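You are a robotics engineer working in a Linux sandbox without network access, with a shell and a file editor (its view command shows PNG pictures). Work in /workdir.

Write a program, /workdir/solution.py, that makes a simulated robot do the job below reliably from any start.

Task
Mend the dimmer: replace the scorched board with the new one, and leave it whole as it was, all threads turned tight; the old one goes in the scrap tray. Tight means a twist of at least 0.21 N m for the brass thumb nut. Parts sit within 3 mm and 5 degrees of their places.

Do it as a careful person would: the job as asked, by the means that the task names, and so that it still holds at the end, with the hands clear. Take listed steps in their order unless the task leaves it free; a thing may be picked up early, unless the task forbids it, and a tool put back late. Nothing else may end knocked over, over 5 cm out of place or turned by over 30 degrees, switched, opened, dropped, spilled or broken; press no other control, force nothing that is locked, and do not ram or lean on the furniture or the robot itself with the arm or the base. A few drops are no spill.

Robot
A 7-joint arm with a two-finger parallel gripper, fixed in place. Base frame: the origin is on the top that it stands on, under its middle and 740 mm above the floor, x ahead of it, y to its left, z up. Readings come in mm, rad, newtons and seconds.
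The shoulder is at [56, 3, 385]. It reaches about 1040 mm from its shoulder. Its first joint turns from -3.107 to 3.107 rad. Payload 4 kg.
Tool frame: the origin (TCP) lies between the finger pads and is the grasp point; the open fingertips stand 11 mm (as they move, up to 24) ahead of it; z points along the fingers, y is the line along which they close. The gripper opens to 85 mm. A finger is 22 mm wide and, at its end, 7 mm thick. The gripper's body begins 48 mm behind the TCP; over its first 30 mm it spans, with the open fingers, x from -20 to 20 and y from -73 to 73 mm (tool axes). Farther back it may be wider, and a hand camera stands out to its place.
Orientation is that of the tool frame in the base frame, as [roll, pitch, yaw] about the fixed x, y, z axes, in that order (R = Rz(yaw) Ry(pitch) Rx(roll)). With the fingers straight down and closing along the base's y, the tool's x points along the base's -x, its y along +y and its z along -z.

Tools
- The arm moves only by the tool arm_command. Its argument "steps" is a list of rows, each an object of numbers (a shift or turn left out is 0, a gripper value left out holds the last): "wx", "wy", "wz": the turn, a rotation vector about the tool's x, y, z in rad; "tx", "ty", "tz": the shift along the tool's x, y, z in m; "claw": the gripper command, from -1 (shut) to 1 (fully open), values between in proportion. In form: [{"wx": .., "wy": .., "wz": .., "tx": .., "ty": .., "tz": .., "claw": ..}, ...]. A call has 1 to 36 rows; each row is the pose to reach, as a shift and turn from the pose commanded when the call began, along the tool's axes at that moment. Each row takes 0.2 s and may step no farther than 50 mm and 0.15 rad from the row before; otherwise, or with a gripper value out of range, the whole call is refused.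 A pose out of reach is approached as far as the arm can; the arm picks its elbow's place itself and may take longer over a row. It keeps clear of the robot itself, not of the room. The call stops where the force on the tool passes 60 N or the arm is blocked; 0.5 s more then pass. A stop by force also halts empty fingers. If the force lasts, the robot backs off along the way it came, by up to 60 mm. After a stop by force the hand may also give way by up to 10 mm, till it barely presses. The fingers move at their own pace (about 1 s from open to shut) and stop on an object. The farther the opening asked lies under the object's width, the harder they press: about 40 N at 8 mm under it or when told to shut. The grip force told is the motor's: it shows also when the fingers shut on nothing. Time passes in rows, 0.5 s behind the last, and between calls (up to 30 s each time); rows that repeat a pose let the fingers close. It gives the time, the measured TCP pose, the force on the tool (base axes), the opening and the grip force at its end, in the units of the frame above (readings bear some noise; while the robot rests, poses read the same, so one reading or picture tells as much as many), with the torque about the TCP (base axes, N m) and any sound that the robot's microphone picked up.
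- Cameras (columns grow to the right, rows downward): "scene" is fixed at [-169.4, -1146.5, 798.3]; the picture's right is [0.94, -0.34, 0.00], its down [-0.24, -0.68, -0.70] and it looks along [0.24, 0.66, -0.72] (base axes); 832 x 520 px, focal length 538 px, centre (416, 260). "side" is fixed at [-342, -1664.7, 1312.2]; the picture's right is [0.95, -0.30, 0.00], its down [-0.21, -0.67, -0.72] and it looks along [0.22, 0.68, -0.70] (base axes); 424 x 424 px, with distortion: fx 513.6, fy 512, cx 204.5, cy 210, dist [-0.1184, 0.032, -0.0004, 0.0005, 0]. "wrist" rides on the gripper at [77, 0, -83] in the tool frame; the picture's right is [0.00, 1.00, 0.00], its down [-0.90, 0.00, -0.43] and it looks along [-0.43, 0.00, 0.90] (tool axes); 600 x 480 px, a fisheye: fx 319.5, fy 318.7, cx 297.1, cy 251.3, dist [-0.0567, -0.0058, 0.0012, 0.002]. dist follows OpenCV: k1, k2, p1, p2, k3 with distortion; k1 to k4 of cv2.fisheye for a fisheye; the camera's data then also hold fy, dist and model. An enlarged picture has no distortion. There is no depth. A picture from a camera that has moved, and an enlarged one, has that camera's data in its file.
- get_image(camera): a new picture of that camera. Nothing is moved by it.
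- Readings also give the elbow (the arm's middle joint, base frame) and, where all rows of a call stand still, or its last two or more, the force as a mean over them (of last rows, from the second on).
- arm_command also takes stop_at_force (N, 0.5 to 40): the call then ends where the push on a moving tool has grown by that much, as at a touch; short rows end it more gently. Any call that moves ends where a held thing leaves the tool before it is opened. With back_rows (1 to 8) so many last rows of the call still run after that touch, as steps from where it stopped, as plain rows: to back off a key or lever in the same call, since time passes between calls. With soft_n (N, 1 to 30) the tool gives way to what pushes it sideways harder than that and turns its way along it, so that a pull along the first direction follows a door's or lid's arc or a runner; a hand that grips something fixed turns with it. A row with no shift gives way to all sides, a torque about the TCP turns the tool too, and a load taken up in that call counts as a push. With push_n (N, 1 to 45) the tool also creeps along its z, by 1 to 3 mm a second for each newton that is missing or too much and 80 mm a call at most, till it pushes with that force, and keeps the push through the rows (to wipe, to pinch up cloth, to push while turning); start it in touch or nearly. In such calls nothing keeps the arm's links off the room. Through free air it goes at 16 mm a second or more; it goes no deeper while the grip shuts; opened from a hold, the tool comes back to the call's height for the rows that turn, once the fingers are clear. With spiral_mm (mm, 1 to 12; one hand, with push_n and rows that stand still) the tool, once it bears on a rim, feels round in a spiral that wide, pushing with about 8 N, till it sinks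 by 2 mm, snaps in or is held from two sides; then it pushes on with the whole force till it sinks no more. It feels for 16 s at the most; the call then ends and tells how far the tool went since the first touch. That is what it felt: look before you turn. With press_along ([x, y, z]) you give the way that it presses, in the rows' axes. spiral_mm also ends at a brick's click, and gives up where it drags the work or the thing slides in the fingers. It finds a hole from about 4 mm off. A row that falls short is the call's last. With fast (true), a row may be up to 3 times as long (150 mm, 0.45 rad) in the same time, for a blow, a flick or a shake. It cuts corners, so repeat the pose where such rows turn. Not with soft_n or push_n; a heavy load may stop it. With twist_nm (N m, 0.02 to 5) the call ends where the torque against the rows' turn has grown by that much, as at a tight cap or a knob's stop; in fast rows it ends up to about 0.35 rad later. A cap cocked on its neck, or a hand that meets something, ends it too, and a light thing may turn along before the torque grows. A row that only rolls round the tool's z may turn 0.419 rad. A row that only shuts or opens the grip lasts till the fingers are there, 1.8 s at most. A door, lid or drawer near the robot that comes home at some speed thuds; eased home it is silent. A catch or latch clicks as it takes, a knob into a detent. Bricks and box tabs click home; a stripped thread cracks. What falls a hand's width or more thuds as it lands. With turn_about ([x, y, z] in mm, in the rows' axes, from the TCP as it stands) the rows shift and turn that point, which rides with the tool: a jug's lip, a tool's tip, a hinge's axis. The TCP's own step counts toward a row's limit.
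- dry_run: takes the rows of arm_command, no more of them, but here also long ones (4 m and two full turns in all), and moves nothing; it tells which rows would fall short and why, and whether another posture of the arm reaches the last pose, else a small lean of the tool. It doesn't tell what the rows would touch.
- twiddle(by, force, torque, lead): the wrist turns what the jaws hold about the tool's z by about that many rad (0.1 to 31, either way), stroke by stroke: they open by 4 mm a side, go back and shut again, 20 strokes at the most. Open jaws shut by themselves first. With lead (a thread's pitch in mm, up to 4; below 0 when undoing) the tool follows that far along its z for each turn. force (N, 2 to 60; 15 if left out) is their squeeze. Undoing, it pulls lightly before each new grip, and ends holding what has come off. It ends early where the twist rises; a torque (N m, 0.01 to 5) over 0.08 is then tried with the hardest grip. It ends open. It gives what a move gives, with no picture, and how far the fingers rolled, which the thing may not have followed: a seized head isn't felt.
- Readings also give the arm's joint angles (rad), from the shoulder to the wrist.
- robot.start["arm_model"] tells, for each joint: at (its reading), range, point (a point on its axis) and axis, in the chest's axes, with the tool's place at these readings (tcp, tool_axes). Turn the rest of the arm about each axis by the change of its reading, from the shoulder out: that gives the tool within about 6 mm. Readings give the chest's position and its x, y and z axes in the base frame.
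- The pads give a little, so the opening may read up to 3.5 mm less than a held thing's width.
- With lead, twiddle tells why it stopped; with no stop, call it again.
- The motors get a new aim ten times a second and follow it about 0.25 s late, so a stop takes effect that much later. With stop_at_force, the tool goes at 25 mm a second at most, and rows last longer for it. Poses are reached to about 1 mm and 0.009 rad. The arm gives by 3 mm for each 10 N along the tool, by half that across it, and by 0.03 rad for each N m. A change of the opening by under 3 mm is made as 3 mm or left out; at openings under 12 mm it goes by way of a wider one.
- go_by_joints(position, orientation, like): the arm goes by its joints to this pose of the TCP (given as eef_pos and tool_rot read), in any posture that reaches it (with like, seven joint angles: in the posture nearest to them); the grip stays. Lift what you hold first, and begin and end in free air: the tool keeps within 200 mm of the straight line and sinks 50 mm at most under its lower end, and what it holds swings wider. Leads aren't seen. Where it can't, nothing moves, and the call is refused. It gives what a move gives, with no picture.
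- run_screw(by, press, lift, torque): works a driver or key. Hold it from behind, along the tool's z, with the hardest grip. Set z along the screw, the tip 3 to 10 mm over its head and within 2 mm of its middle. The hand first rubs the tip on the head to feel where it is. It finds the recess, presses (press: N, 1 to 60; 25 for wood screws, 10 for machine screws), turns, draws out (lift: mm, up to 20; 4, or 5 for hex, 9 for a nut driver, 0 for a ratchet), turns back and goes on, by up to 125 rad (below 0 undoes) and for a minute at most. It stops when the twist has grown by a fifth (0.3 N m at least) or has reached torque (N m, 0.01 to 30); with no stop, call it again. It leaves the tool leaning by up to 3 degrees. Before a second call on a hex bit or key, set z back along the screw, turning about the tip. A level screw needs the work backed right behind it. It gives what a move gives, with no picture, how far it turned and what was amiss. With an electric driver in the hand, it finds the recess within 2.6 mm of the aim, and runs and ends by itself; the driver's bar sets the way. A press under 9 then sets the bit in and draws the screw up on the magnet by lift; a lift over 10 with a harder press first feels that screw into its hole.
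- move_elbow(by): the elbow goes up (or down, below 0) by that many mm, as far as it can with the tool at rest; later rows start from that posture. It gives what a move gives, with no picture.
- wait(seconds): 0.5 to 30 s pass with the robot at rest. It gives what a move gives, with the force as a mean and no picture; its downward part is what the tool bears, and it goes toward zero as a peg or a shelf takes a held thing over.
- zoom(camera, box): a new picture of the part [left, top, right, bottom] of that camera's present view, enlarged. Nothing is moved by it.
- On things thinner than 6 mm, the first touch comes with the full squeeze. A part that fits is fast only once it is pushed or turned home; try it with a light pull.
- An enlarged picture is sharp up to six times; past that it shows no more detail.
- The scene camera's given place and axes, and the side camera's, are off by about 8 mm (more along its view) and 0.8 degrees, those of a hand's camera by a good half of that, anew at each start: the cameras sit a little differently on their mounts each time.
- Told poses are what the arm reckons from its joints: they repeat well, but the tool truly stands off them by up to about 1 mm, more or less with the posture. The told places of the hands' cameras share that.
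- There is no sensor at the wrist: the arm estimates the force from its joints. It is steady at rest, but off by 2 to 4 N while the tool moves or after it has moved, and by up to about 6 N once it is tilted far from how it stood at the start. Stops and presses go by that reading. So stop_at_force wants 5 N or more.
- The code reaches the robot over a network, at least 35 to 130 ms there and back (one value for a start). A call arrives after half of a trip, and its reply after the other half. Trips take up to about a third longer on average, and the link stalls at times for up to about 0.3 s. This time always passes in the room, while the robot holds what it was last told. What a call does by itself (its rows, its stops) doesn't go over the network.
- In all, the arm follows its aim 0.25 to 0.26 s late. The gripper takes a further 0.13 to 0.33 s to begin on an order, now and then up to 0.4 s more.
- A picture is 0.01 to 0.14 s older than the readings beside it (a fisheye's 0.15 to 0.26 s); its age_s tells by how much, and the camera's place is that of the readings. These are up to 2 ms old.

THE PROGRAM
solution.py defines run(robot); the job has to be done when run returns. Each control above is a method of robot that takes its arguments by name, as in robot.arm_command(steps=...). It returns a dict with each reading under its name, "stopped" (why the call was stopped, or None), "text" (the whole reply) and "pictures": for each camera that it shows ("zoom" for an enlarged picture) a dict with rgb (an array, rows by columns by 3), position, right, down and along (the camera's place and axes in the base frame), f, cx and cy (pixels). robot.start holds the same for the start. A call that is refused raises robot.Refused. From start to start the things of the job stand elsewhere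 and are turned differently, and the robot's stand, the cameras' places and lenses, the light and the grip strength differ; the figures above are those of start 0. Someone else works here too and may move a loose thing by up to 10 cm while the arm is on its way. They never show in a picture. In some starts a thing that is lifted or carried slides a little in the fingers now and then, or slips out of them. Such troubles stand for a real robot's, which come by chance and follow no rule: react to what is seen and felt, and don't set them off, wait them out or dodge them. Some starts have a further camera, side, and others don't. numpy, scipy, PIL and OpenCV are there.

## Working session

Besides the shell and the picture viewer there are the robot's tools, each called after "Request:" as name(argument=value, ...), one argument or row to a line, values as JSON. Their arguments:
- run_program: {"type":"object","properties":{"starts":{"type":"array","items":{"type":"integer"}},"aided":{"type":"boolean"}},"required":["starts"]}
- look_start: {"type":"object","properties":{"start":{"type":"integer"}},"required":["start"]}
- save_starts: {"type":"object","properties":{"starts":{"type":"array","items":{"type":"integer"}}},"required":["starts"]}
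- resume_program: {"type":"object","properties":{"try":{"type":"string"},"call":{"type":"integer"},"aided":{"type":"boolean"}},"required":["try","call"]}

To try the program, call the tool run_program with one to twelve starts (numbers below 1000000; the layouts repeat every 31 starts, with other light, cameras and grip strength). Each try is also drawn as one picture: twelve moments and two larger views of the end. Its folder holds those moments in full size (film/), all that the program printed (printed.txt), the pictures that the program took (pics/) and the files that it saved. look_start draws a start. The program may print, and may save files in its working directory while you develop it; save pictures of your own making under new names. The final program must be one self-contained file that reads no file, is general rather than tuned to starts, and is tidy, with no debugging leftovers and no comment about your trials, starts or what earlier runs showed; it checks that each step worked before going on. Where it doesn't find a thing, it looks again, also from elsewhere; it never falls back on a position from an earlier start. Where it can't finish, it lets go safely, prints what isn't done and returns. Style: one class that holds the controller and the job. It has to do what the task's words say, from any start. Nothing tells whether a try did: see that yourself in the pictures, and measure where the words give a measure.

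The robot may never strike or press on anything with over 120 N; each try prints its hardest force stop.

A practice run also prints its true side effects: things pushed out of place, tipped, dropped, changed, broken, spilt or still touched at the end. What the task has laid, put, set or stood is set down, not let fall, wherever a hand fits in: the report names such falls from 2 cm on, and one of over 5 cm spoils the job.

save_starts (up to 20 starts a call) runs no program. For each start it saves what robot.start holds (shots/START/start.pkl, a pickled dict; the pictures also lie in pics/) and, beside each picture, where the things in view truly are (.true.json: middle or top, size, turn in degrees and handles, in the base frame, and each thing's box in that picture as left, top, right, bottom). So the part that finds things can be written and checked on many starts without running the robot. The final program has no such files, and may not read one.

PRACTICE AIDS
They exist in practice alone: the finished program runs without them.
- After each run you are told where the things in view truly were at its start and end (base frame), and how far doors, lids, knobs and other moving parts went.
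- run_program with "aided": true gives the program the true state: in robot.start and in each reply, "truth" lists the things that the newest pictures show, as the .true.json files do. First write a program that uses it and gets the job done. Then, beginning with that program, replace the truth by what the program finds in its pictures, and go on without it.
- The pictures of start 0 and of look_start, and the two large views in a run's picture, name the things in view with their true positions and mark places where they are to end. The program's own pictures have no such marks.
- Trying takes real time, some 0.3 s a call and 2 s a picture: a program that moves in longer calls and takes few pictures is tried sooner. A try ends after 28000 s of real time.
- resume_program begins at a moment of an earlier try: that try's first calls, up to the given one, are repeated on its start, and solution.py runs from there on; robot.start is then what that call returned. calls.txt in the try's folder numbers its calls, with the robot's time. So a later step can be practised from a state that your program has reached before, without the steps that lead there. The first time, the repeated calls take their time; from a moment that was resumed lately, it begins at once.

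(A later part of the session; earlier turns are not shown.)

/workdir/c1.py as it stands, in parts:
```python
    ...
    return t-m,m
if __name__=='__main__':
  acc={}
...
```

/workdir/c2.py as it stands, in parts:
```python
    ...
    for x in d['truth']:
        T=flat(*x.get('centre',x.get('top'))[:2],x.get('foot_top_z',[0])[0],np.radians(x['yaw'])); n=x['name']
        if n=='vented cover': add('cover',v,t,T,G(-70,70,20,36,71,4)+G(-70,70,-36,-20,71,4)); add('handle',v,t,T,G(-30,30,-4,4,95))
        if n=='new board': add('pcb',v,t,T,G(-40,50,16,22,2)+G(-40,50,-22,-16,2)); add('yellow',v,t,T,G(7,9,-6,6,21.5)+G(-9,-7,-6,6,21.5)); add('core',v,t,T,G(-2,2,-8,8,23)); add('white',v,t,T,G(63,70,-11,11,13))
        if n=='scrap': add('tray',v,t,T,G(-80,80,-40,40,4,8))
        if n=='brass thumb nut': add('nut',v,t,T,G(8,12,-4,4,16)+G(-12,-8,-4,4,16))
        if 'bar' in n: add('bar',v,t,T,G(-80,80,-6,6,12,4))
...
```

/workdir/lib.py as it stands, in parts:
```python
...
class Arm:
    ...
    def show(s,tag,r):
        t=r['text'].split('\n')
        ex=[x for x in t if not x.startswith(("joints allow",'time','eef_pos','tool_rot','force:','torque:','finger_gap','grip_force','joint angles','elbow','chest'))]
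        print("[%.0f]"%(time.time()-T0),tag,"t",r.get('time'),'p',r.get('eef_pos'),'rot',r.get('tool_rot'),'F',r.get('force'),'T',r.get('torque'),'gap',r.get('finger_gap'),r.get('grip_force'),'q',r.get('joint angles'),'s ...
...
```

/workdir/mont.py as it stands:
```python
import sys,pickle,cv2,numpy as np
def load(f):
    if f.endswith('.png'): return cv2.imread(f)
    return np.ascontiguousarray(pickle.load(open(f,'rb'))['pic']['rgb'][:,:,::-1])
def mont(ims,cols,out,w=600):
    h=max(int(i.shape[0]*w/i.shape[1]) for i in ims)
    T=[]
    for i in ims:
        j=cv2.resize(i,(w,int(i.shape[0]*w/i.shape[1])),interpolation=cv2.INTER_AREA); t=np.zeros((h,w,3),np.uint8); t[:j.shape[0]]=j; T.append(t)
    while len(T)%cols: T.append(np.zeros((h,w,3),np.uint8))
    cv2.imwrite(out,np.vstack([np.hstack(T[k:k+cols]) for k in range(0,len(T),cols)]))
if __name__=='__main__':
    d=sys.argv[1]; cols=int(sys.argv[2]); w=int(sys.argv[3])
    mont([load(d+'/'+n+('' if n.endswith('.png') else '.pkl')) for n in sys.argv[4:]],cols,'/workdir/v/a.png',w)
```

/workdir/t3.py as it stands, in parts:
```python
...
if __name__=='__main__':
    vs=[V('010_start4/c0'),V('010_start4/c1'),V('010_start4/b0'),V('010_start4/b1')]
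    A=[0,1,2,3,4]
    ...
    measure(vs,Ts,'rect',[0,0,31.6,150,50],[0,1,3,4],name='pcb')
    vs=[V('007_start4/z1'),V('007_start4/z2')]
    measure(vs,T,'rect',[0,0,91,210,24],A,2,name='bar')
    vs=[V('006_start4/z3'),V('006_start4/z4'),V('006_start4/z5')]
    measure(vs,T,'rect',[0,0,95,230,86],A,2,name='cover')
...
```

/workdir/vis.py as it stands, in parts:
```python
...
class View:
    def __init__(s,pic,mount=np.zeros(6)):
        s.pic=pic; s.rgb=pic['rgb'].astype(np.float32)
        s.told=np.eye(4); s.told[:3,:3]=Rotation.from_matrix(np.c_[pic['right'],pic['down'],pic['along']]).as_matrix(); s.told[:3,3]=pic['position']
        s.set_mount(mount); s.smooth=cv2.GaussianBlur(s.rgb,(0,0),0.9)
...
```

View /workdir/v/a.png

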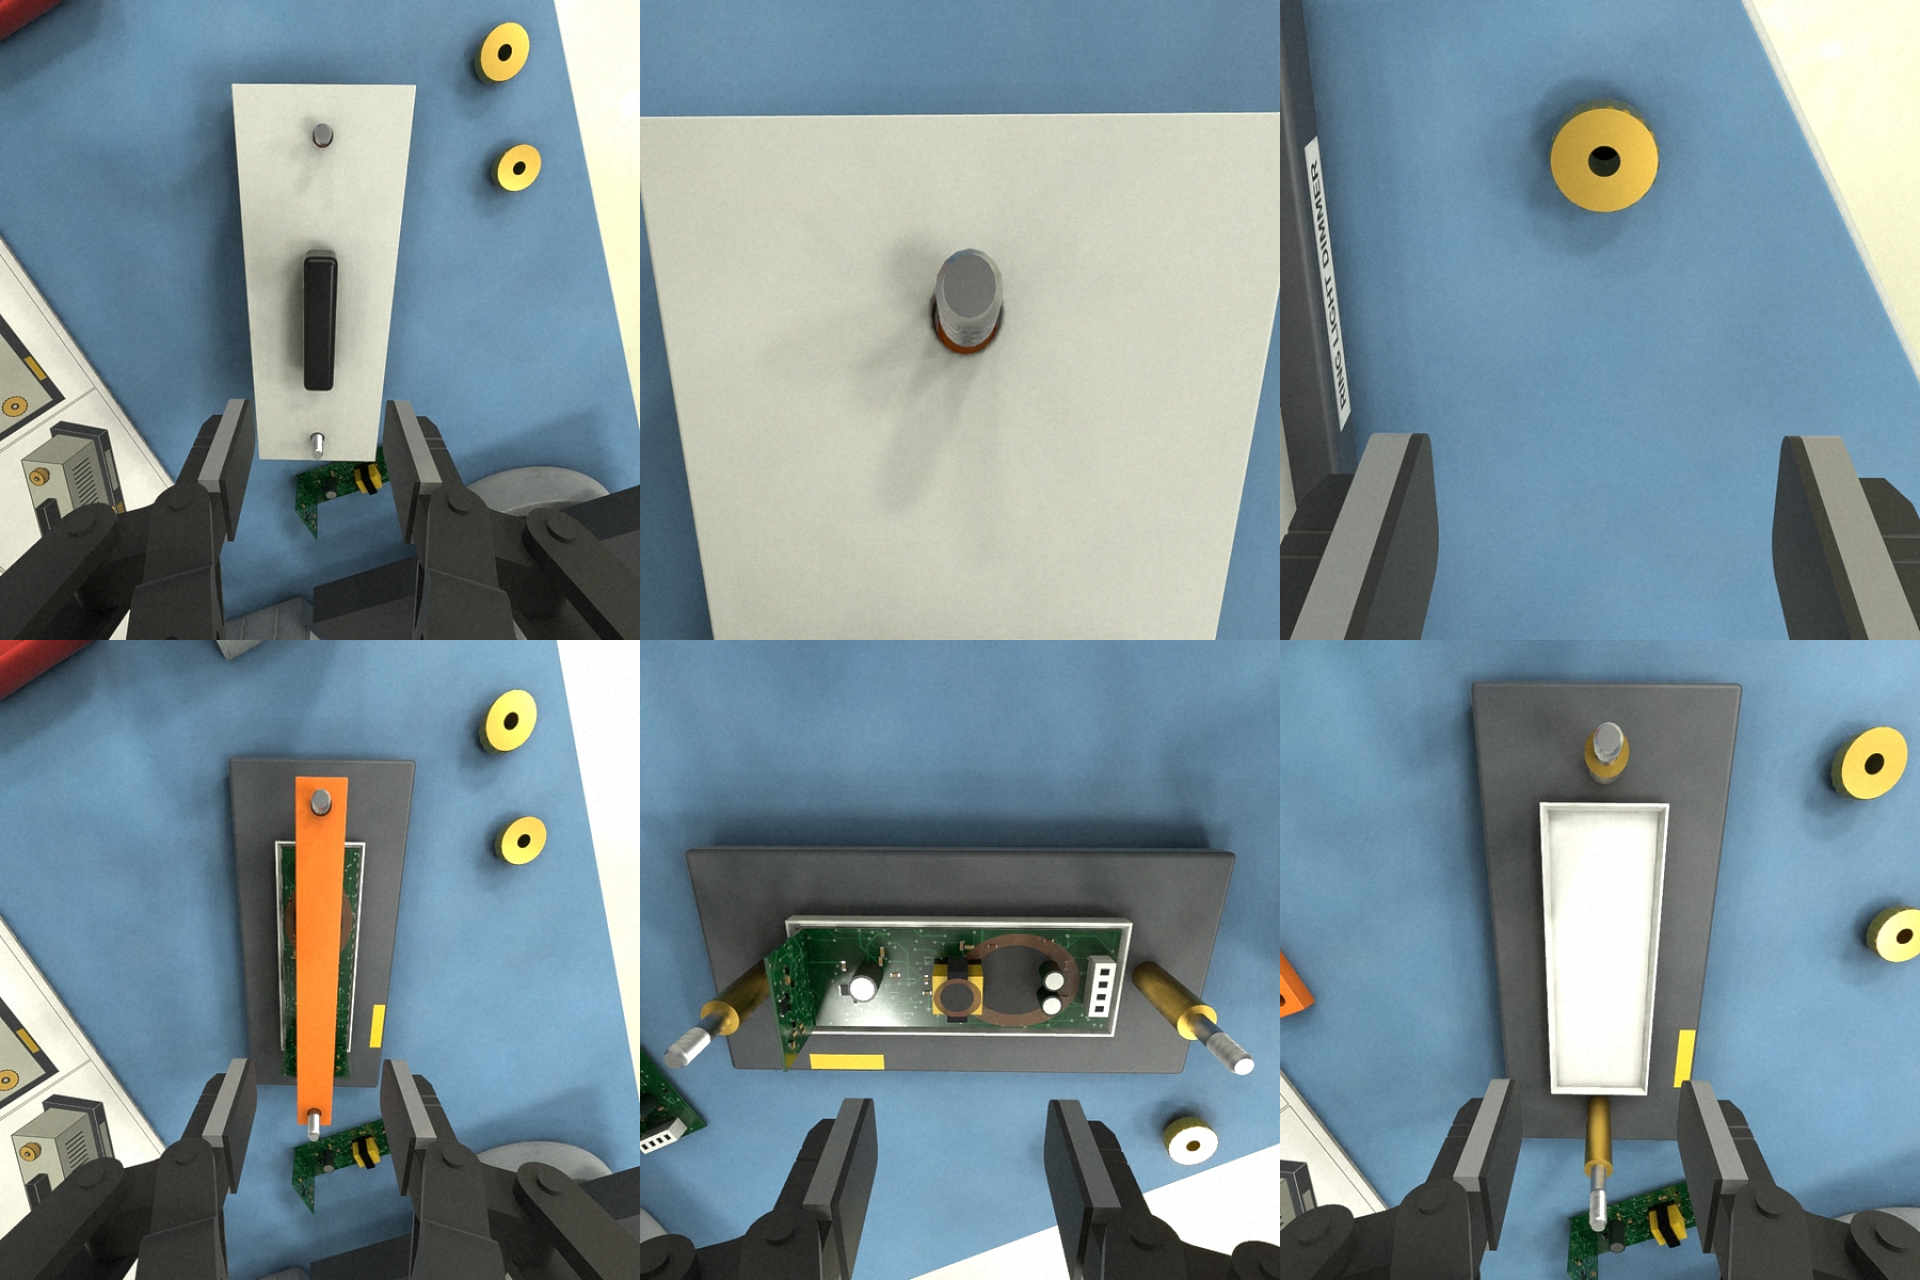

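```bash
mkdir -p /workdir/src && cd /workdir && cat > src/a_head.py <<'EOF'
"""Mends the dimmer: swaps its scorched board for the new one and closes it again.

Lengths are in mm and angles in rad. A pose is a 4 x 4 matrix, in the base frame unless told
otherwise. Every part is modelled as a few upright solids; the same model serves to find it by
its colours, to measure it by its edges and to keep the hand clear of it.
"""

from itertools import product
from types import SimpleNamespace

import cv2
import numpy as np
from numpy.linalg import inv, norm
from scipy.optimize import least_squares
from scipy.spatial.transform import Rotation


# ---------------------------------------------------------------------------------- geometry

def frame(shift=(0, 0, 0), turn=(0, 0, 0)):
    pose = np.eye(4)
    pose[:3, :3] = Rotation.from_rotvec(turn).as_matrix()
    pose[:3, 3] = shift
    return pose


def flat(x=0, y=0, z=0, yaw=0):
    return frame((x, y, z), (0, 0, yaw))


def downward(yaw, lean=0):
    """The tool with its fingers down, its camera toward yaw and its fingertips leant that way."""
    return flat(yaw=yaw) @ frame(turn=(np.pi, 0, 0)) @ frame(turn=(0, lean, 0))


def raised(pose, height):
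    return flat(z=height) @ pose


def nudged(pose, change):
    return pose @ frame(change[:3], change[3:])


def change_between(start, end):
    """The shift and turn, in the axes of start, that nudge it to end."""
    step = inv(start) @ end
    return np.r_[step[:3, 3], Rotation.from_matrix(step[:3, :3]).as_rotvec()]


def distance(one, other):
    return norm(one[:3, 3] - other[:3, 3])


def heading(pose):
    return np.arctan2(pose[1, 0], pose[0, 0])


def wrap(angle):
    return (angle + np.pi) % (2 * np.pi) - np.pi


def carry(pose, points):
    return np.asarray(points, float) @ pose[:3, :3].T + pose[:3, 3]


def lattice(*axes):
    return np.stack(np.meshgrid(*axes, indexing="ij"), -1)


def solid(x, y, bottom, top, length, width=None, colours=(), sharp=True):
    """An upright box or, with no width, a cylinder. Only sharp solids are measured by."""
    return SimpleNamespace(x=x, y=y, bottom=bottom, top=top, length=length, width=width or length,
                           round=width is None, colours=colours, sharp=sharp)


def walls(bottom, top, length, width, thickness, colours=()):
    ends = [solid(side * (length - thickness) / 2, 0, bottom, top, thickness, width, colours)
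            for side in (-1, 1)]
    return ends + [solid(0, side * (width - thickness) / 2, bottom, top, length, thickness, colours)
                   for side in (-1, 1)]


def outline(body, z, spacing, grow=0):
    """Points round a solid at the height z, each followed by its tangent."""
    half = np.array([body.length, body.width]) / 2 + grow
    if body.round:
        angles = np.linspace(0, 2 * np.pi, max(12, int(6.3 * half[0] / spacing)), endpoint=False)
        outward = np.c_[np.cos(angles), np.sin(angles)]
        points, along = outward * half, outward[:, ::-1] * (-1, 1)
    else:
        corners = half * np.array([(1, -1), (1, 1), (-1, 1), (-1, -1), (1, -1)])
        points, along = np.empty((0, 2)), np.empty((0, 2))
        for start, side in zip(corners, np.diff(corners, axis=0)):
            count = int(norm(side) / spacing)
            shares = (np.arange(count) + 1)[:, None] / (count + 1)
            points = np.r_[points, start + shares * side]
            along = np.r_[along, np.tile(side / norm(side), (count, 1))]
    level = np.zeros(len(points))
    return np.c_[points + (body.x, body.y), level + z, along, level]


def covers(body, points, grow=0):
    """Which points lie within the solid's footprint."""
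    offset = np.abs(points[..., :2] - (body.x, body.y))
    if body.round:
        return norm(offset, axis=-1) <= body.length / 2 + grow
    return (offset <= np.array([body.length, body.width]) / 2 + grow + 1e-6).all(-1)


def filling(body, spacing, heights, grow=0):
    """Points all over the solid's footprint at the given heights."""
    axes = [middle + np.linspace(-0.5, 0.5, int(size / spacing) + 2) * max(size + 2 * grow, 0)
            for middle, size in ((body.x, body.length), (body.y, body.width))]
    points = lattice(*axes, heights).reshape(-1, 3)
    points = points[covers(body, points, max(grow, -body.width / 2 + 0.1))]
    return np.r_[points, outline(body, heights[0], spacing, grow)[:, :3]] if body.round else points


def hidden(eye, points, bodies):
    """Which points are out of the eye's sight behind the bodies, given as (pose, solid)."""
    result = np.zeros(len(points), bool)
    for pose, body in bodies:
        angles = np.arange(0, 12, 1 if body.round else 3) * np.pi / 6
        faces = np.r_[np.c_[np.cos(angles), np.sin(angles), 0 * angles], [(0, 0, 1), (0, 0, -1)]]
        half = np.array([body.length, body.width, body.top - body.bottom]) / 2
        extent = np.abs(faces) @ half
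        if body.round:
            extent[:-2] = 0.96 * half[0]
        into = inv(pose @ flat(body.x, body.y, body.bottom + half[2]))
        near = carry(into, points) @ faces.T - extent + 0.15
        far = carry(into, eye) @ faces.T - extent + 0.15
        crossing = near / (near - far + 1e-12)
        enter = np.where(near > far, crossing, 0).max(1)
        leave = np.where(near < far, crossing, 1).min(1)
        result |= (enter < leave) & (half[2] > 0)
    return result


# ------------------------------------------------------------------------------------- models

STUD_X, STUD_TOP, PITCH, THREAD_LENGTH = 94, 113, 1.25, 8
NUTS = ("first nut", "second nut")
BOARDS = ("old board", "new board")

NUT = [solid(0, 0, 5, 16, 29.5, colours=("yellow", "not mat")), solid(0, 0, 16, 16, 9),
       solid(0, 0, 0, 5, 18, sharp=False)]
BOARD = [solid(0, 0, 0, 1.6, 150, 50, ("green",)), solid(-74.2, 0, 1.6, 49, 1.6, 50),
         solid(0, 0, 1.6, 21.5, 22.5, 18.5, ("yellow",)), solid(0, 0, 1.6, 23.5, 9.4, 24),
         solid(66.4, 0, 1.6, 13, 9.5, 26.5, ("light",)), solid(-41, 3.5, 1.6, 23, 10.5),
         solid(43.8, 6, 1.6, 19, 8), solid(43.8, -6, 1.6, 19, 8)]
SHAPES = {
    "chassis": [solid(0, 0, 0, 24, 250, 116, ("grey",), sharp=False),
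                solid(0, 0, 24, 30, 156, 56, ("light",), sharp=False),
                *walls(24, 34, 158, 58, 2),
                *[solid(x, 0, 24, 79, 15) for x in (-STUD_X, STUD_X)],
                *[solid(x, 0, 79, 112, 8) for x in (-STUD_X, STUD_X)]],
    "stud": [solid(0, 0, 0, 17, 8), solid(0, 0, 18, 18, 6.5)],
    "cover": [solid(0, 0, 0, 71, 230, 86, ("light",)),
              solid(0, 0, 71, 95, 80, 18, ("black",), sharp=False),
              *[solid(x, 0, 71, 71, 10.5) for x in (-STUD_X, STUD_X)]],
    "bar": [solid(0, 0, 0, 12, 210, 24, ("orange",)),
            *[solid(x, 0, 12, 12, 10.5) for x in (-STUD_X, STUD_X)]],
    "tray": [solid(0, 0, 0, 4, 208, 108, ("red",), sharp=False), *walls(0, 25, 210, 110, 3)],
    **dict.fromkeys(NUTS, NUT), **dict.fromkeys(BOARDS, BOARD),
}

# Ranges of log(blue / red), of green against both and of brightness, all measured from the mat's.
COLOURS = {
    "mat": ((-0.14, 0.16), (-0.06, 0.06), (-1.2, 0.6)),
    "grey": ((-0.7, -0.33), (-0.12, 0.07), (-9, 9)),
    "light": ((-0.7, -0.33), (-0.12, 0.07), (-0.1, 9)),
    "black": ((-0.75, -0.25), (-0.15, 0.1), (-9, -0.65)),
    "green": ((-0.95, 0.1), (0.1, 9), (-9, 9)),
    "yellow": ((-9, -0.9), (0.13, 9), (-9, 9)),
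    "orange": ((-9, -1.0), (-0.25, 0.16), (-9, 9)),
    "red": ((-9, -0.9), (-9, -0.25), (-9, 9)),
}

CAMERA = np.array([77, 0, -82.5])


def hand(gap):
    """The hand's solids in the tool frame, fingers first."""
    tip = np.interp(gap, (30, 45, 65, 85), (23.5, 21.6, 17.5, 11))
    return [*[solid(0, side * (gap / 2 + 5.5), -5, tip, 22, 11) for side in (-1, 1)],
            *[solid(0, side * (gap / 2 + 10), -40, tip - 22, 30, 20) for side in (-1, 1)],
            *[solid(0, side * (gap / 4 + 37), -90, tip - 50, 40, 74 - gap / 2) for side in (-1, 1)],
            solid(0, 0, -100, -48, 44, 84), solid(0, 0, -300, -80, 84),
            solid(-40, 0, -120, -83, 24, 40), solid(69, 0, -125, -80, 62, 28),
            solid(56, 0, -162, -140, 44, 94)]


EOF
cat > src/b_sight.py <<'EOF'
# ----------------------------------------------------------------------------------- pictures

def make_view(picture, mount=np.zeros(6)):
    """A picture with its camera's pose; mount is how the camera truly sits against the told pose."""
    axes = np.c_[picture["right"], picture["down"], picture["along"]]
    told = frame(picture["position"], Rotation.from_matrix(axes).as_rotvec())
    image = cv2.GaussianBlur(picture["rgb"].astype(np.float32), (0, 0), 0.9)
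    return SimpleNamespace(
        told=told, pose=nudged(told, mount), image=image, masks={},
        usable=np.ones(image.shape[:2], np.uint8),
        focal=np.array([picture["f"], picture.get("fy") or picture["f"]]),
        centre=np.array([picture["cx"], picture["cy"]]) - 0.5,
        fisheye=picture["dist"] if picture.get("model") == "fisheye" else None)


def project(view, points):
    local = (points - view.pose[:3, 3]) @ view.pose[:3, :3]
    slope = local[..., :2] / np.maximum(local[..., 2:], 1e-3)
    if view.fisheye is not None:
        radius = norm(slope, axis=-1, keepdims=True) + 1e-9
        angle = np.arctan(radius)
        slope = slope / radius * angle * np.polyval([*view.fisheye[::-1], 1], angle ** 2)
    return np.clip(slope * view.focal + view.centre, -5000, 5000)


def sample(image, pixels, mode=cv2.INTER_NEAREST):
    """The image's values at the pixels, zero outside it."""
    spots = pixels.astype(np.float32).reshape(len(pixels), -1, 2)
    return cv2.remap(image, spots, None, mode).reshape(pixels.shape[:-1] + image.shape[2:])


def blank_out(view, pose, bodies):
    """Marks as unusable what the solids at that pose cover, and a fisheye's black corners."""
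    for body in bodies:
        pixels = project(view, carry(pose, filling(body, 10, (body.bottom, body.top), 1)))
        cv2.fillConvexPoly(view.usable, cv2.convexHull(pixels.astype(np.int32)), 0)
    if view.fisheye is not None:
        pixels = lattice(*map(np.arange, view.usable.shape))[..., ::-1]
        view.usable[norm((pixels - view.centre) / view.focal, axis=-1) > 0.95] = 0


def colour_mask(view, colour):
    """Which usable pixels have that colour. The blue mat serves as the colour chart."""
    if not view.masks:
        red, green, blue = np.log(view.image + 6).transpose(2, 0, 1)
        tones = np.dstack([blue - red, green - (red + blue) / 2, (red + green + blue) / 3])
        lit = tones[(view.usable > 0) & (tones[..., 2] > 3.3)]
        counts, blues, greens = np.histogram2d(*lit.T[:2], (30, 16), ((0.1, 1), (-0.1, 0.22)))
        votes = cv2.GaussianBlur(counts, (0, 0), 1) * blues[1:, None] ** 3
        row, column = np.unravel_index(votes.argmax(), votes.shape)
        peak = np.array([blues[row] + 0.015, greens[column] + 0.01])
        mat = lit[(np.abs(lit[:, :2] - peak) < (0.08, 0.04)).all(1)]
        tones -= np.median(mat, 0) if len(mat) > 500 else (0.5, 0.05, 4.6)
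        for name, ranges in COLOURS.items():
            view.masks[name] = (cv2.inRange(tones, *zip(*ranges)) > 0) * view.usable
        view.masks["not mat"] = view.usable - view.masks["mat"]
    return view.masks[colour]


def probes(bodies):
    """Where each colour of the bodies shows from above (weight > 0) and just ends (weight < 0)."""
    result = []
    for pose, body in bodies:
        for colour in body.colours:
            spacing = max(5, (body.length + body.width) / 12)
            inset = min(4, body.width / 8)
            inside = carry(pose, outline(body, body.top, spacing, -inset)[:, :3])
            inside = inside[~hidden(carry(pose, (0, 0, 1e5)), inside, bodies)]
            around = carry(pose, outline(body, body.top, spacing, inset + 2)[:, :3])
            if len(inside) > 3:
                weight = np.sqrt(body.length + body.width)
                result += [(point, colour, weight / len(inside)) for point in inside]
                result += [(point, colour, -weight / len(around)) for point in around]
    return result


def search(views, bodies, near, span, yaws, shunned=(), step=3):
    """The level pose within span of near at which the bodies' colours match the views best.

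    Returns it with its score, which is 1 for a perfect match. Places within 20 mm of a shunned
    pose are left out, and of two equal matches the nearer one wins.
    """
    tests = probes(bodies)
    border = int(max(norm(point[:2]) for point, _, _ in tests) / step) + 2
    cells = int(span / step)
    axis = np.arange(-cells - border, cells + border + 1) * step
    ground = lattice(axis, axis, [0])[:, :, 0] + near[:3, 3]
    maps = {}
    for height, colour in {(round(point[2]), colour) for point, colour, _ in tests}:
        votes, looks = 0.003, 0.01
        for view in views:
            pixels = project(view, ground + (0, 0, height))
            votes = votes + sample(colour_mask(view, colour), pixels)
            looks = looks + sample(view.usable, pixels)
        maps[height, colour] = cv2.GaussianBlur((votes / looks).astype(np.float32), (0, 0), 0.6)
    places = ground[border:-border, border:-border]
    cost = 0.04 * norm(places - near[:3, 3], axis=-1) / span
    for pose in shunned:
        cost[norm(places[..., :2] - pose[:2, 3], axis=-1) < 20] = 9
    total = sum(max(weight, 0) for _, _, weight in tests)
    size, best = len(places), (None, -9)
    for yaw in yaws:
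        score = -cost.astype(np.float32)
        shifts = np.round(carry(flat(yaw=yaw), [test[0] for test in tests]) / step).astype(int)
        for (point, colour, weight), (row, column, _) in zip(tests, shifts + border):
            patch = maps[round(point[2]), colour][row:row + size, column:column + size]
            score += np.float32(weight / total) * patch
        if score.max() > best[1]:
            best = flat(*places[np.unravel_index(score.argmax(), score.shape)], yaw), score.max()
    return best


def visible_edges(view, bodies, pose, others):
    """The points and tangents, in the part's frame, of those edges that the view can show."""
    eye = view.pose[:3, 3]
    edges = []
    for body in bodies:
        if not body.sharp:
            continue
        spacing = 2.5 if body.length < 100 else 4
        edges += [outline(body, z, spacing) for z in {body.top, body.bottom}]
        if body.round:
            toward = carry(inv(pose), eye)[:2] - (body.x, body.y)
            spread = np.arccos(min(1, body.length / 2 / norm(toward)))
            for angle in np.arctan2(toward[1], toward[0]) + np.array([-spread, spread]):
                x, y = (body.x, body.y) + body.length / 2 * np.array([np.cos(angle), np.sin(angle)])
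                if norm(toward) > 0.2 * norm(eye - pose[:3, 3]):
                    edges += [[(x, y, z, 0, 0, 1)] for z in np.arange(body.bottom + 2, body.top - 1, 2)]
    edges = np.vstack(edges)
    points = carry(pose, edges[:, :3])
    seen = sample(view.usable, project(view, points)) > 0
    return edges[seen & ~hidden(eye, points, [(pose, body) for body in bodies] + list(others))]


def edge_candidates(view, edges, pose, reach):
    """For each model edge point, the strongest steps in the picture across it, within reach."""
    points = carry(pose, edges[:, :3])
    pixels = project(view, points)
    along = project(view, carry(pose, edges[:, :3] + 0.2 * edges[:, 3:])) - pixels
    along /= norm(along, axis=1, keepdims=True) + 1e-9
    across = along[:, ::-1] * (1, -1)
    scale = norm(points - view.pose[:3, 3], axis=1, keepdims=True) / view.focal[0]
    width = int(np.clip(reach / np.median(scale), 3, 90)) + 2
    steps = np.arange(-width, width + 1)
    strip = (pixels[:, None, None] + across[:, None, None] * steps[:, None, None]
             + along[:, None, None] * np.arange(-2, 3)[:, None])
    profile = sample(view.image, strip, cv2.INTER_LINEAR).mean(2)
    slope = norm(profile[:, 2:] - profile[:, :-2], axis=2) / 2
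    before, here, after = slope[:, :-2], slope[:, 1:-1], slope[:, 2:]
    peak = (here > before) & (here >= after) & (here > 2)
    peak &= sample(view.usable, strip[:, 2:-2, 2]) > 0
    offsets = steps[2:-2] + 0.5 * (before - after) / np.minimum(before - 2 * here + after, -1e-6)
    strength = np.where(peak, here / (here + 6), 0)
    best = np.argsort(-strength, axis=1)[:, :5]
    return (pixels, across * scale, np.take_along_axis(offsets, best, 1) * scale,
            np.take_along_axis(strength, best, 1))


def fit(view, bodies, pose, doubt, reach=6, others=(), pivot=None):
    """Moves a part's pose till its edges lie on the picture's.

    doubt is how far the pose may be off in each shift and turn of the pivot frame (the part's
    own by default). The result holds the pose, the share of the edges that were found as its
    quality, and the edge points with the pixels and normals at which they were seen.
    """
    pivot = pose if pivot is None else pivot
    within, doubt, change = inv(pivot) @ pose, np.array(doubt, float), np.zeros(6)
    for stage, span in enumerate((reach, 2, 1)):
        pose = nudged(pivot, change) @ within
        edges = visible_edges(view, bodies, pose, others)
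        if len(edges) < 12:
            return SimpleNamespace(pose=pose, quality=0)
        pixels, normals, offsets, strength = edge_candidates(view, edges, pose, 1.3 * span)
        pixel_size = np.median(norm(normals, axis=1))
        slopes = np.empty((len(edges), 6))
        for axis, small in enumerate(np.diag([0.1] * 3 + [0.001] * 3)):
            shifted = project(view, carry(nudged(pivot, change + small) @ within, edges[:, :3]))
            slopes[:, axis] = ((shifted - pixels) * normals).sum(1) / small[axis]
        step, widths = np.zeros(6), (0.5, 0.4, 0.3, 0.3)
        if stage == 0:
            lever = np.abs(slopes).max(0) + 1e-9
            limits = np.minimum(reach / lever, 2.5 * doubt)
            loose = np.argsort(-limits * lever)[:3]
            trials = np.zeros((13 ** 3, 6))
            trials[:, loose] = lattice(*np.outer(limits[loose], np.linspace(-1, 1, 13))).reshape(-1, 3)
            misses = (offsets - (trials @ slopes.T)[..., None]) / (reach / 6)
            step = trials[(strength * np.exp(-0.5 * misses ** 2)).max(2).sum(1).argmax()]
            widths = (reach / 6, reach / 6, reach / 9, 0.5)
        for width in widths:
            misses = offsets - (slopes @ step)[:, None]
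            support = strength * np.exp(-0.5 * (misses / max(width, 0.6 * pixel_size)) ** 2)
            chosen = np.arange(len(edges)), support.argmax(1)
            weighted = slopes.T * support[chosen] / 0.4 ** 2
            step = step + np.linalg.solve(weighted @ slopes + np.diag(doubt ** -2),
                                          weighted @ misses[chosen] - (change + step) / doubt ** 2)
        change += step
    found = (strength[chosen] > 0) & (np.abs(misses[chosen]) < max(0.5, 1.2 * pixel_size))
    pixels = pixels + normals * (offsets[chosen] / (normals ** 2).sum(1))[:, None]
    return SimpleNamespace(pose=nudged(pivot, change) @ within, quality=found.mean(), edges=edges,
                           found=found, pixels=pixels, normals=normals)


EOF
cat > dev.py <<'EOF'
import pickle,glob,json,os
from main import *
np.set_printoptions(suppress=True,linewidth=200,precision=2)
def load(f,m=np.zeros(6)):
    d=pickle.load(open(f if f.endswith('.pkl') else 'runs/'+f+'.pkl','rb'))
    v=make_view(d['pic'],np.array(m)); v.d=d; v.rgb=d['pic']['rgb']
    T=np.eye(4); T[:3,:3]=d['R']; T[:3,3]=d['p']; v.tool=T
    if norm(v.told[:3,3]-d['p'])<150:
        T[:3,3]=v.told[:3,3]-d['R']@CAMERA
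        blank_out(v,T,hand(d.get('gap') or 85)[:7])
    return v
def truth(v,n):
    return [flat(*t.get('centre',t.get('top'))[:2],t.get('foot_top_z',[0])[0],np.radians(t['yaw'])) for t in v.d['truth'] or [] if t['name']==n]
def draw(v,f=None,scale=1.5,rgb=None):
    im=np.ascontiguousarray((v.rgb if rgb is None else rgb)[:,:,::-1]).copy(); 
    cs,_=cv2.findContours(v.usable,cv2.RETR_LIST,cv2.CHAIN_APPROX_SIMPLE); cv2.drawContours(im,cs,-1,(255,255,0),1)
    im=cv2.resize(im,None,fx=scale,fy=scale,interpolation=cv2.INTER_CUBIC)
    for g in ([] if f is None else f if isinstance(f,list) else [f]):
      if hasattr(g,'edges'):
        for u,ok in zip(project(v,carry(g.pose,g.edges[:,:3])),g.found):
            cv2.circle(im,tuple(int(x) for x in ((u+.5)*scale-.5)*16),20,(255,0,255) if ok else (0,0,255),-1,cv2.LINE_AA,4)
      cv2.putText(im,'%.2f'%g.quality,(10,30),0,1,(0,255,255),2)
    return im
def xyy(T): return np.r_[T[:3,3],np.degrees(heading(T))]
from mont import mont
EOF
cat > build.sh <<'EOF'
cd /workdir && cat src/*.py > main.py
EOF
sh build.sh; cat > d1.py <<'EOF'
from dev import *
MM={'25':[-3.056,3.26,-.837,-.0062,.0028,.0064],'9':[.34,.781,-4.319,.0044,.001,-.0034],'4':[.711,-2.983,2.749,-.0052,-.0192,-.0041]}
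LEVEL=(8,8,.01,1e-5,1e-5,.1); ims=[]
M=MM['4']; C=flat(396.45,60,0,np.radians(-29.4))
for f,n,T in (('011_start25/n1','new board',None),('011_start9/n2','new board',None),('010_start4/c0','chassis',C),('010_start4/c1','chassis',C),('007_start4/z2','bar',C@flat(z=79)),('006_start4/z5','stud',C@flat(94,0,95)),('006_start4/z4','cover',C@flat(z=24)),('006_start4/z2','first nut',None),('010_start4/b2','tray',None)):
    v=load(f,MM[f.split('start')[1].split('/')[0]])
    if T is None:
        c=truth(v,{'first nut':'brass thumb nut','tray':'scrap'}.get(n,n)); T=min(c,key=lambda T:distance(T,v.tool))
    r=fit(v,SHAPES[n],T,LEVEL); print(f,n,r.quality,xyy(T),xyy(r.pose)); ims.append(draw(v,r))
for f,n,z in (('007_start4/w3','bar',23),('006_start4/w5','cover',100),('006_start4/z0','first nut',26.5)):
    v=load(f,M); r=fit(v,SHAPES[n],v.tool@inv(flat(z=z)@downward(0)),(4,.5,4,.01,.1,.01),pivot=v.tool); print(f,r.quality,change_between(flat(z=z)@downward(0),inv(r.pose)@v.tool)); ims.append(draw(v,r))
mont(ims,4,'v/a.png',500)
EOF
python3 d1.py
```

```text
011_start25/n1 new board 0.6813186813186813 [-148. -637.    0.   91.] [-146.93 -636.61    0.     90.69]
011_start9/n2 new board 0.6968911917098446 [261. 239.   0.  22.] [261.42 238.74   0.    22.09]
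010_start4/c0 chassis 0.774074074074074 [396.45  60.     0.   -29.4 ] [396.2   60.14   0.   -29.48]
010_start4/c1 chassis 0.8159090909090909 [396.45  60.     0.   -29.4 ] [396.3   59.8    0.   -30.08]
007_start4/z2 bar 0.9436619718309859 [396.45  60.    79.   -29.4 ] [395.97  60.36  79.   -30.06]
006_start4/z5 stud 0.9354838709677419 [478.34  13.86  95.   -29.4 ] [478.66  13.38  95.   -29.39]
006_start4/z4 cover 0.8604651162790697 [396.45  60.    24.   -29.4 ] [396.19  60.51  24.   -29.98]
006_start4/z2 first nut 0 [480.  14.  95. -29.] [480.  14.  95. -29.]
010_start4/b2 tray 0.8093994778067886 [735. 123.   0.  -6.] [731.45 122.98  -0.    -6.62]
007_start4/w3 0.9420289855072463 [-0.6  -0.45  4.56  0.    0.02 -0.01]
006_start4/w5 0.96875 [ 0.36 -0.22  0.2   0.    0.   -0.01]
006_start4/z0 0.9803921568627451 [ 1.61 -0.46 -2.16  0.    0.01  0.  ]
```

View /workdir/v/a.png

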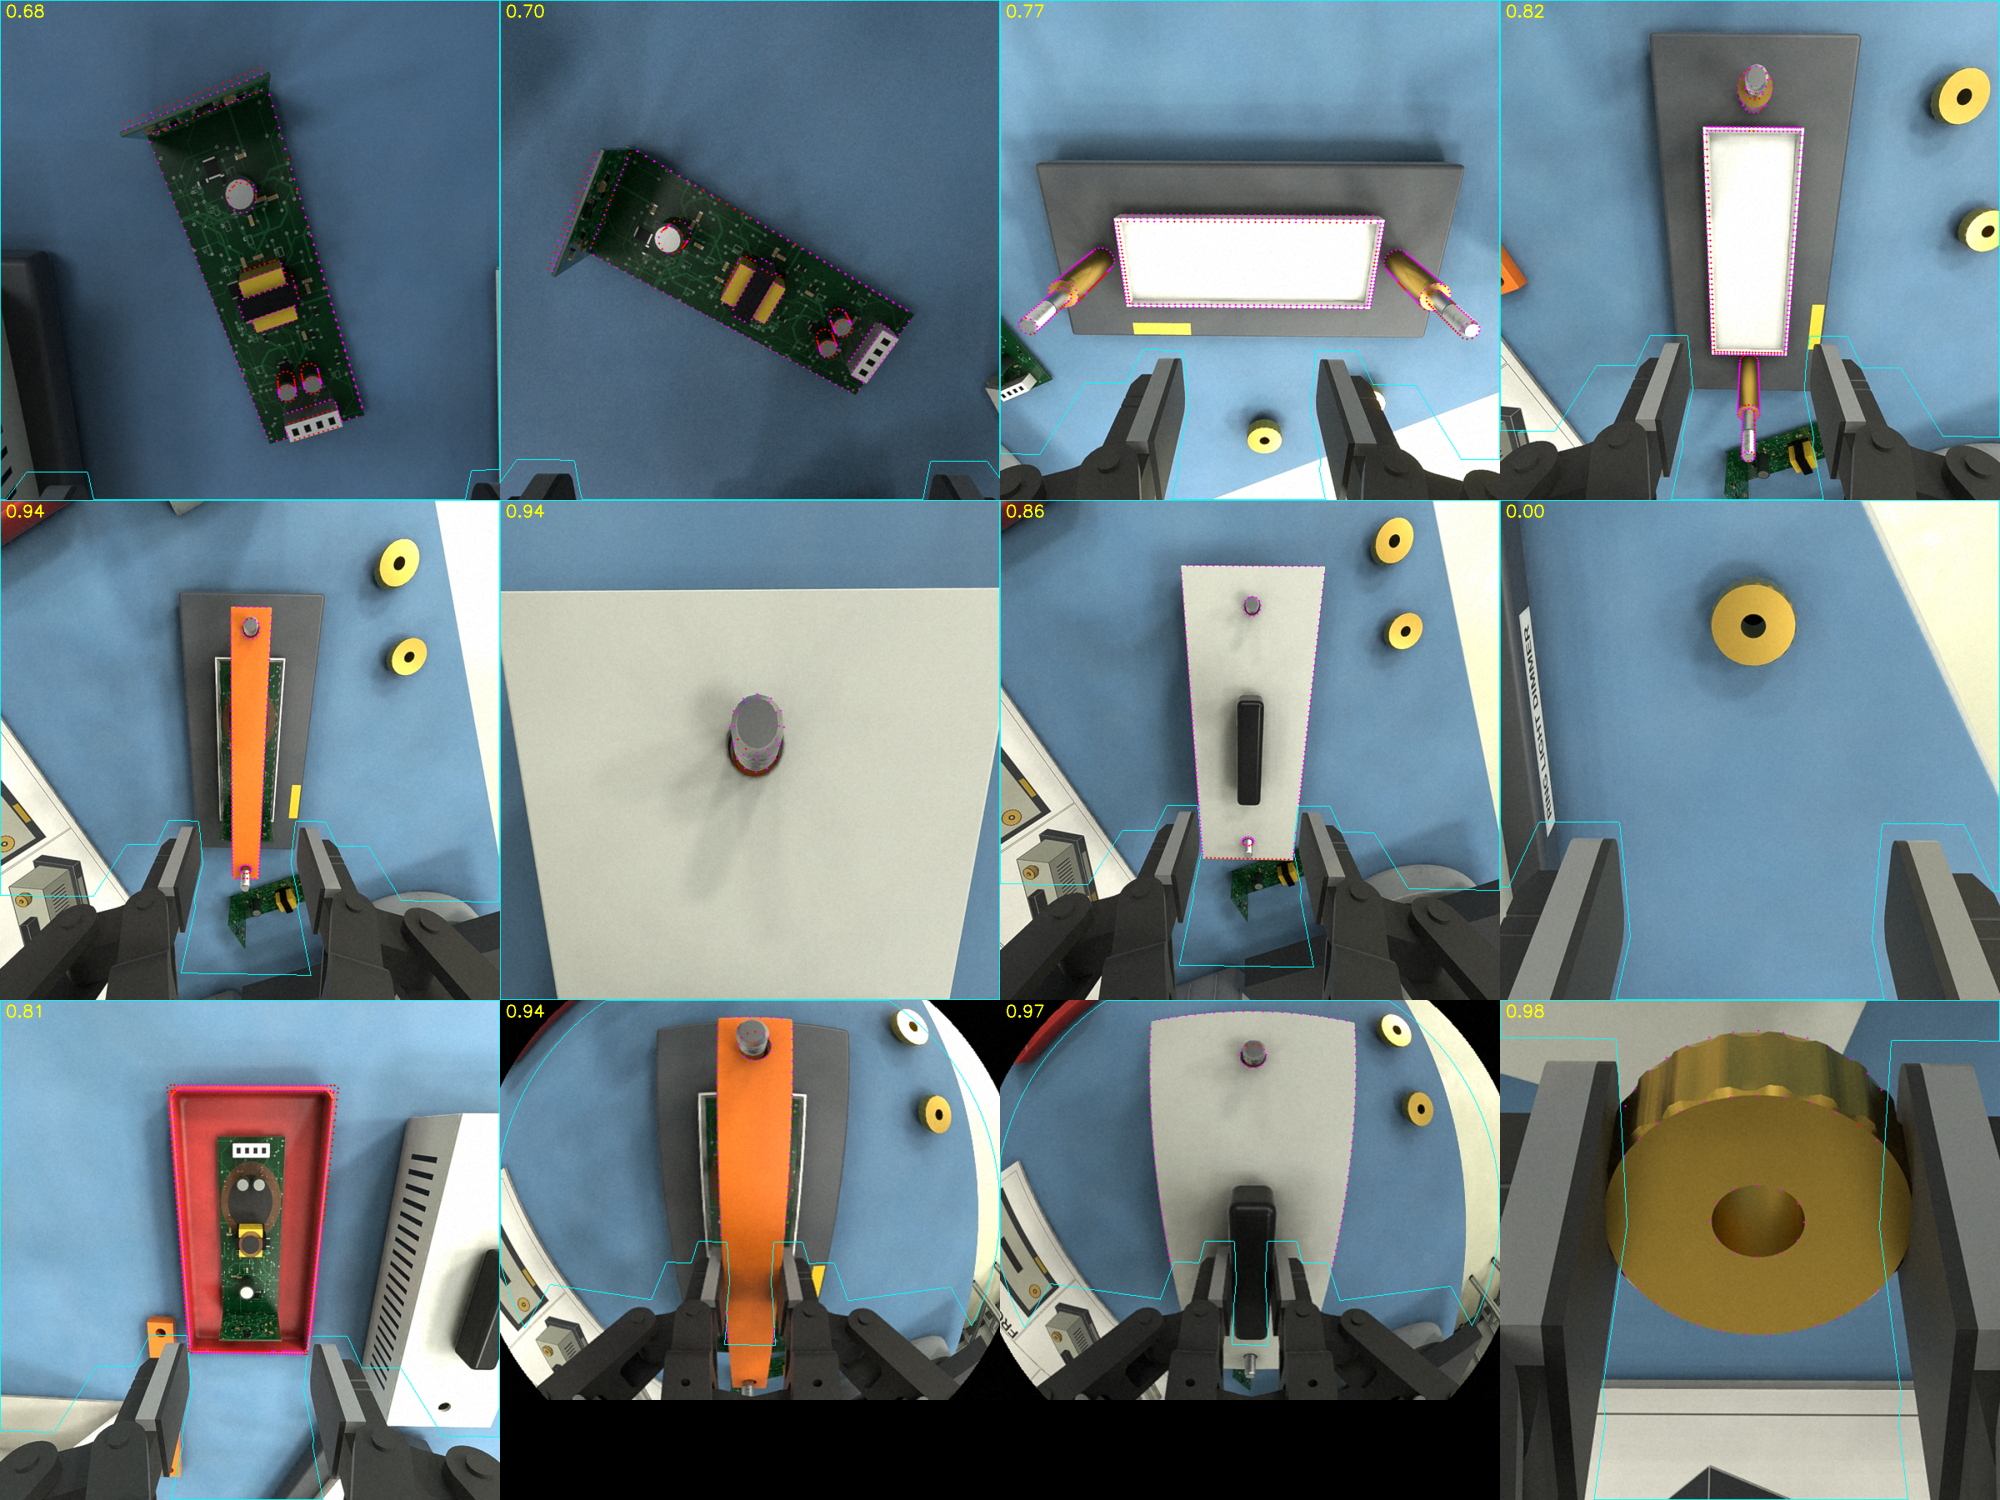

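```bash
cd /workdir && cat > dims.py <<'EOF'
from dev import *
import copy
F=('x','y','bottom','top','length','width')
def refine(items,bodies,rounds=((2.0,.8),(1.5,.5),(1.,.3),(.7,.25)),fixed=(),prior=1.5):
    """items: [view,pose,doubt,others]"""
    bodies=copy.deepcopy(bodies); D0=np.array([[getattr(b,k) for k in F] for b in bodies],float)
    for reach,fs in rounds:
        D=np.array([[getattr(b,k) for k in F] for b in bodies],float); obs=[]
        for it in items:
            v,T,doubt,others=it[:4]; O=[]
            for i,b in enumerate(bodies):
                if not b.sharp: continue
                E=visible_edges(v,[b],T,[(T,o) for o in bodies if o is not b]+list(others))
                if len(E)<2: continue
                px,n,off,st=edge_candidates(v,E,T,reach*1.3)
                a=st*np.exp(-.5*(off/reach*1.5)**2); j=a.argmax(1); k=np.arange(len(j)); ok=a[k,j]>.15
                px=px+n*(off[k,j]/(n**2).sum(1))[:,None]
                N=np.c_[(E[:,0]-b.x)/b.length,(E[:,1]-b.y)/b.width,(E[:,2]-b.bottom)/max(b.top-b.bottom,1e-9)]
                if b.top==b.bottom: N[:,2]=1
                O.append(np.c_[np.full(len(E),i),N,px,n,st[k,j]][ok])
            obs.append(np.vstack(O))
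        rnd=np.array([b.round for b in bodies]); nb=len(bodies)
        sig=np.full((nb,6),prior)
        for i,k in fixed: sig[i,F.index(k)]=1e-3
        def res(x):
            d=D+x[:nb*6].reshape(nb,6); d[rnd,5]=d[rnd,4]; out=[((D+x[:nb*6].reshape(nb,6)-D0)/sig).ravel()*.15]
            for m,(it,O) in enumerate(zip(items,obs)):
                c=x[nb*6+6*m:][:6]*it[2]; q=d[O[:,0].astype(int)]
                P=np.c_[q[:,0]+O[:,1]*q[:,4],q[:,1]+O[:,2]*q[:,5],q[:,2]+O[:,3]*(q[:,3]-q[:,2])]
                e=((project(it[0],carry(nudged(it[1],c),P))-O[:,4:6])*O[:,6:8]).sum(1)*O[:,8]
                out+=[np.sign(e)*fs*np.sqrt(np.log1p((e/fs)**2)),x[nb*6+6*m:][:6]*.3]
            return np.concatenate(out)
        r=least_squares(res,np.zeros(nb*6+6*len(items)),x_scale='jac',max_nfev=12)
        d=D+r.x[:nb*6].reshape(nb,6); d[rnd,5]=d[rnd,4]
        for b,q in zip(bodies,d):
            hole=b.top==b.bottom
            for k,val in zip(F,q): setattr(b,k,float(val))
            if hole: b.bottom=b.top
        for m,it in enumerate(items): it[1]=nudged(it[1],r.x[nb*6+6*m:][:6]*it[2])
    print(d,'rms',np.std(r.fun),[sum((O[:,0]==i).sum() for O in obs) for i in range(nb)]); return bodies
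if __name__=='__main__':
    MM={'25':[-3.056,3.26,-.837,-.0062,.0028,.0064],'9':[.34,.781,-4.319,.0044,.001,-.0034]}
    LEVEL=np.array((3,3,.3,1e-3,1e-3,.03)); items=[]
    for s in MM:
        for k in range(3):
            v=load(f'011_start{s}/n{k}',MM[s]); T=fit(v,BOARD,truth(v,'new board')[0],LEVEL).pose; items.append([v,T,LEVEL,[]])
    b=refine(items,BOARD,fixed=[(0,'x'),(0,'y'),(0,'bottom')])
    ims=[]
    for it in items:
        r=fit(it[0],b,it[1],LEVEL); print(xyy(r.pose),r.quality); ims.append(draw(it[0],r,2)[200:1000,200:1000])
    mont(ims,3,'v/a.png',660)
EOF
python3 dims.py
```

```text
[[  0.     0.     0.     0.02 151.35  50.44]
 [-74.22   0.04   0.02  44.85  -0.    50.  ]
 [ -0.25   0.02   3.62  20.3   22.46  18.48]
 [ -0.23   0.04   0.79  22.17   9.3   24.53]
 [ 66.69   0.04   0.45  12.47   9.34  26.62]
 [-41.84   2.98  -0.28  22.05  11.77  11.77]
 [ 43.35   6.1   -0.55  16.87   8.03   8.03]
 [ 43.33  -6.06  -2.64  16.93   8.06   8.06]] rms 0.11377201710797627 [np.int64(1061), np.int64(393), np.int64(185), np.int64(162), np.int64(234), np.int64(178), np.int64(130), np.int64(142)]
[-146.24 -637.27    0.95   90.76] 0.8415637860082305
[-146.83 -636.12    0.26   90.7 ] 0.8262806236080178
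[-147.82 -637.06    0.65   90.66] 0.8559322033898306
[260.61 239.34   0.66  22.05] 0.8305785123966942
[260.91 238.27  -0.94  22.14] 0.8555555555555555
[261.73 238.58   0.11  22.14] 0.7834394904458599
```

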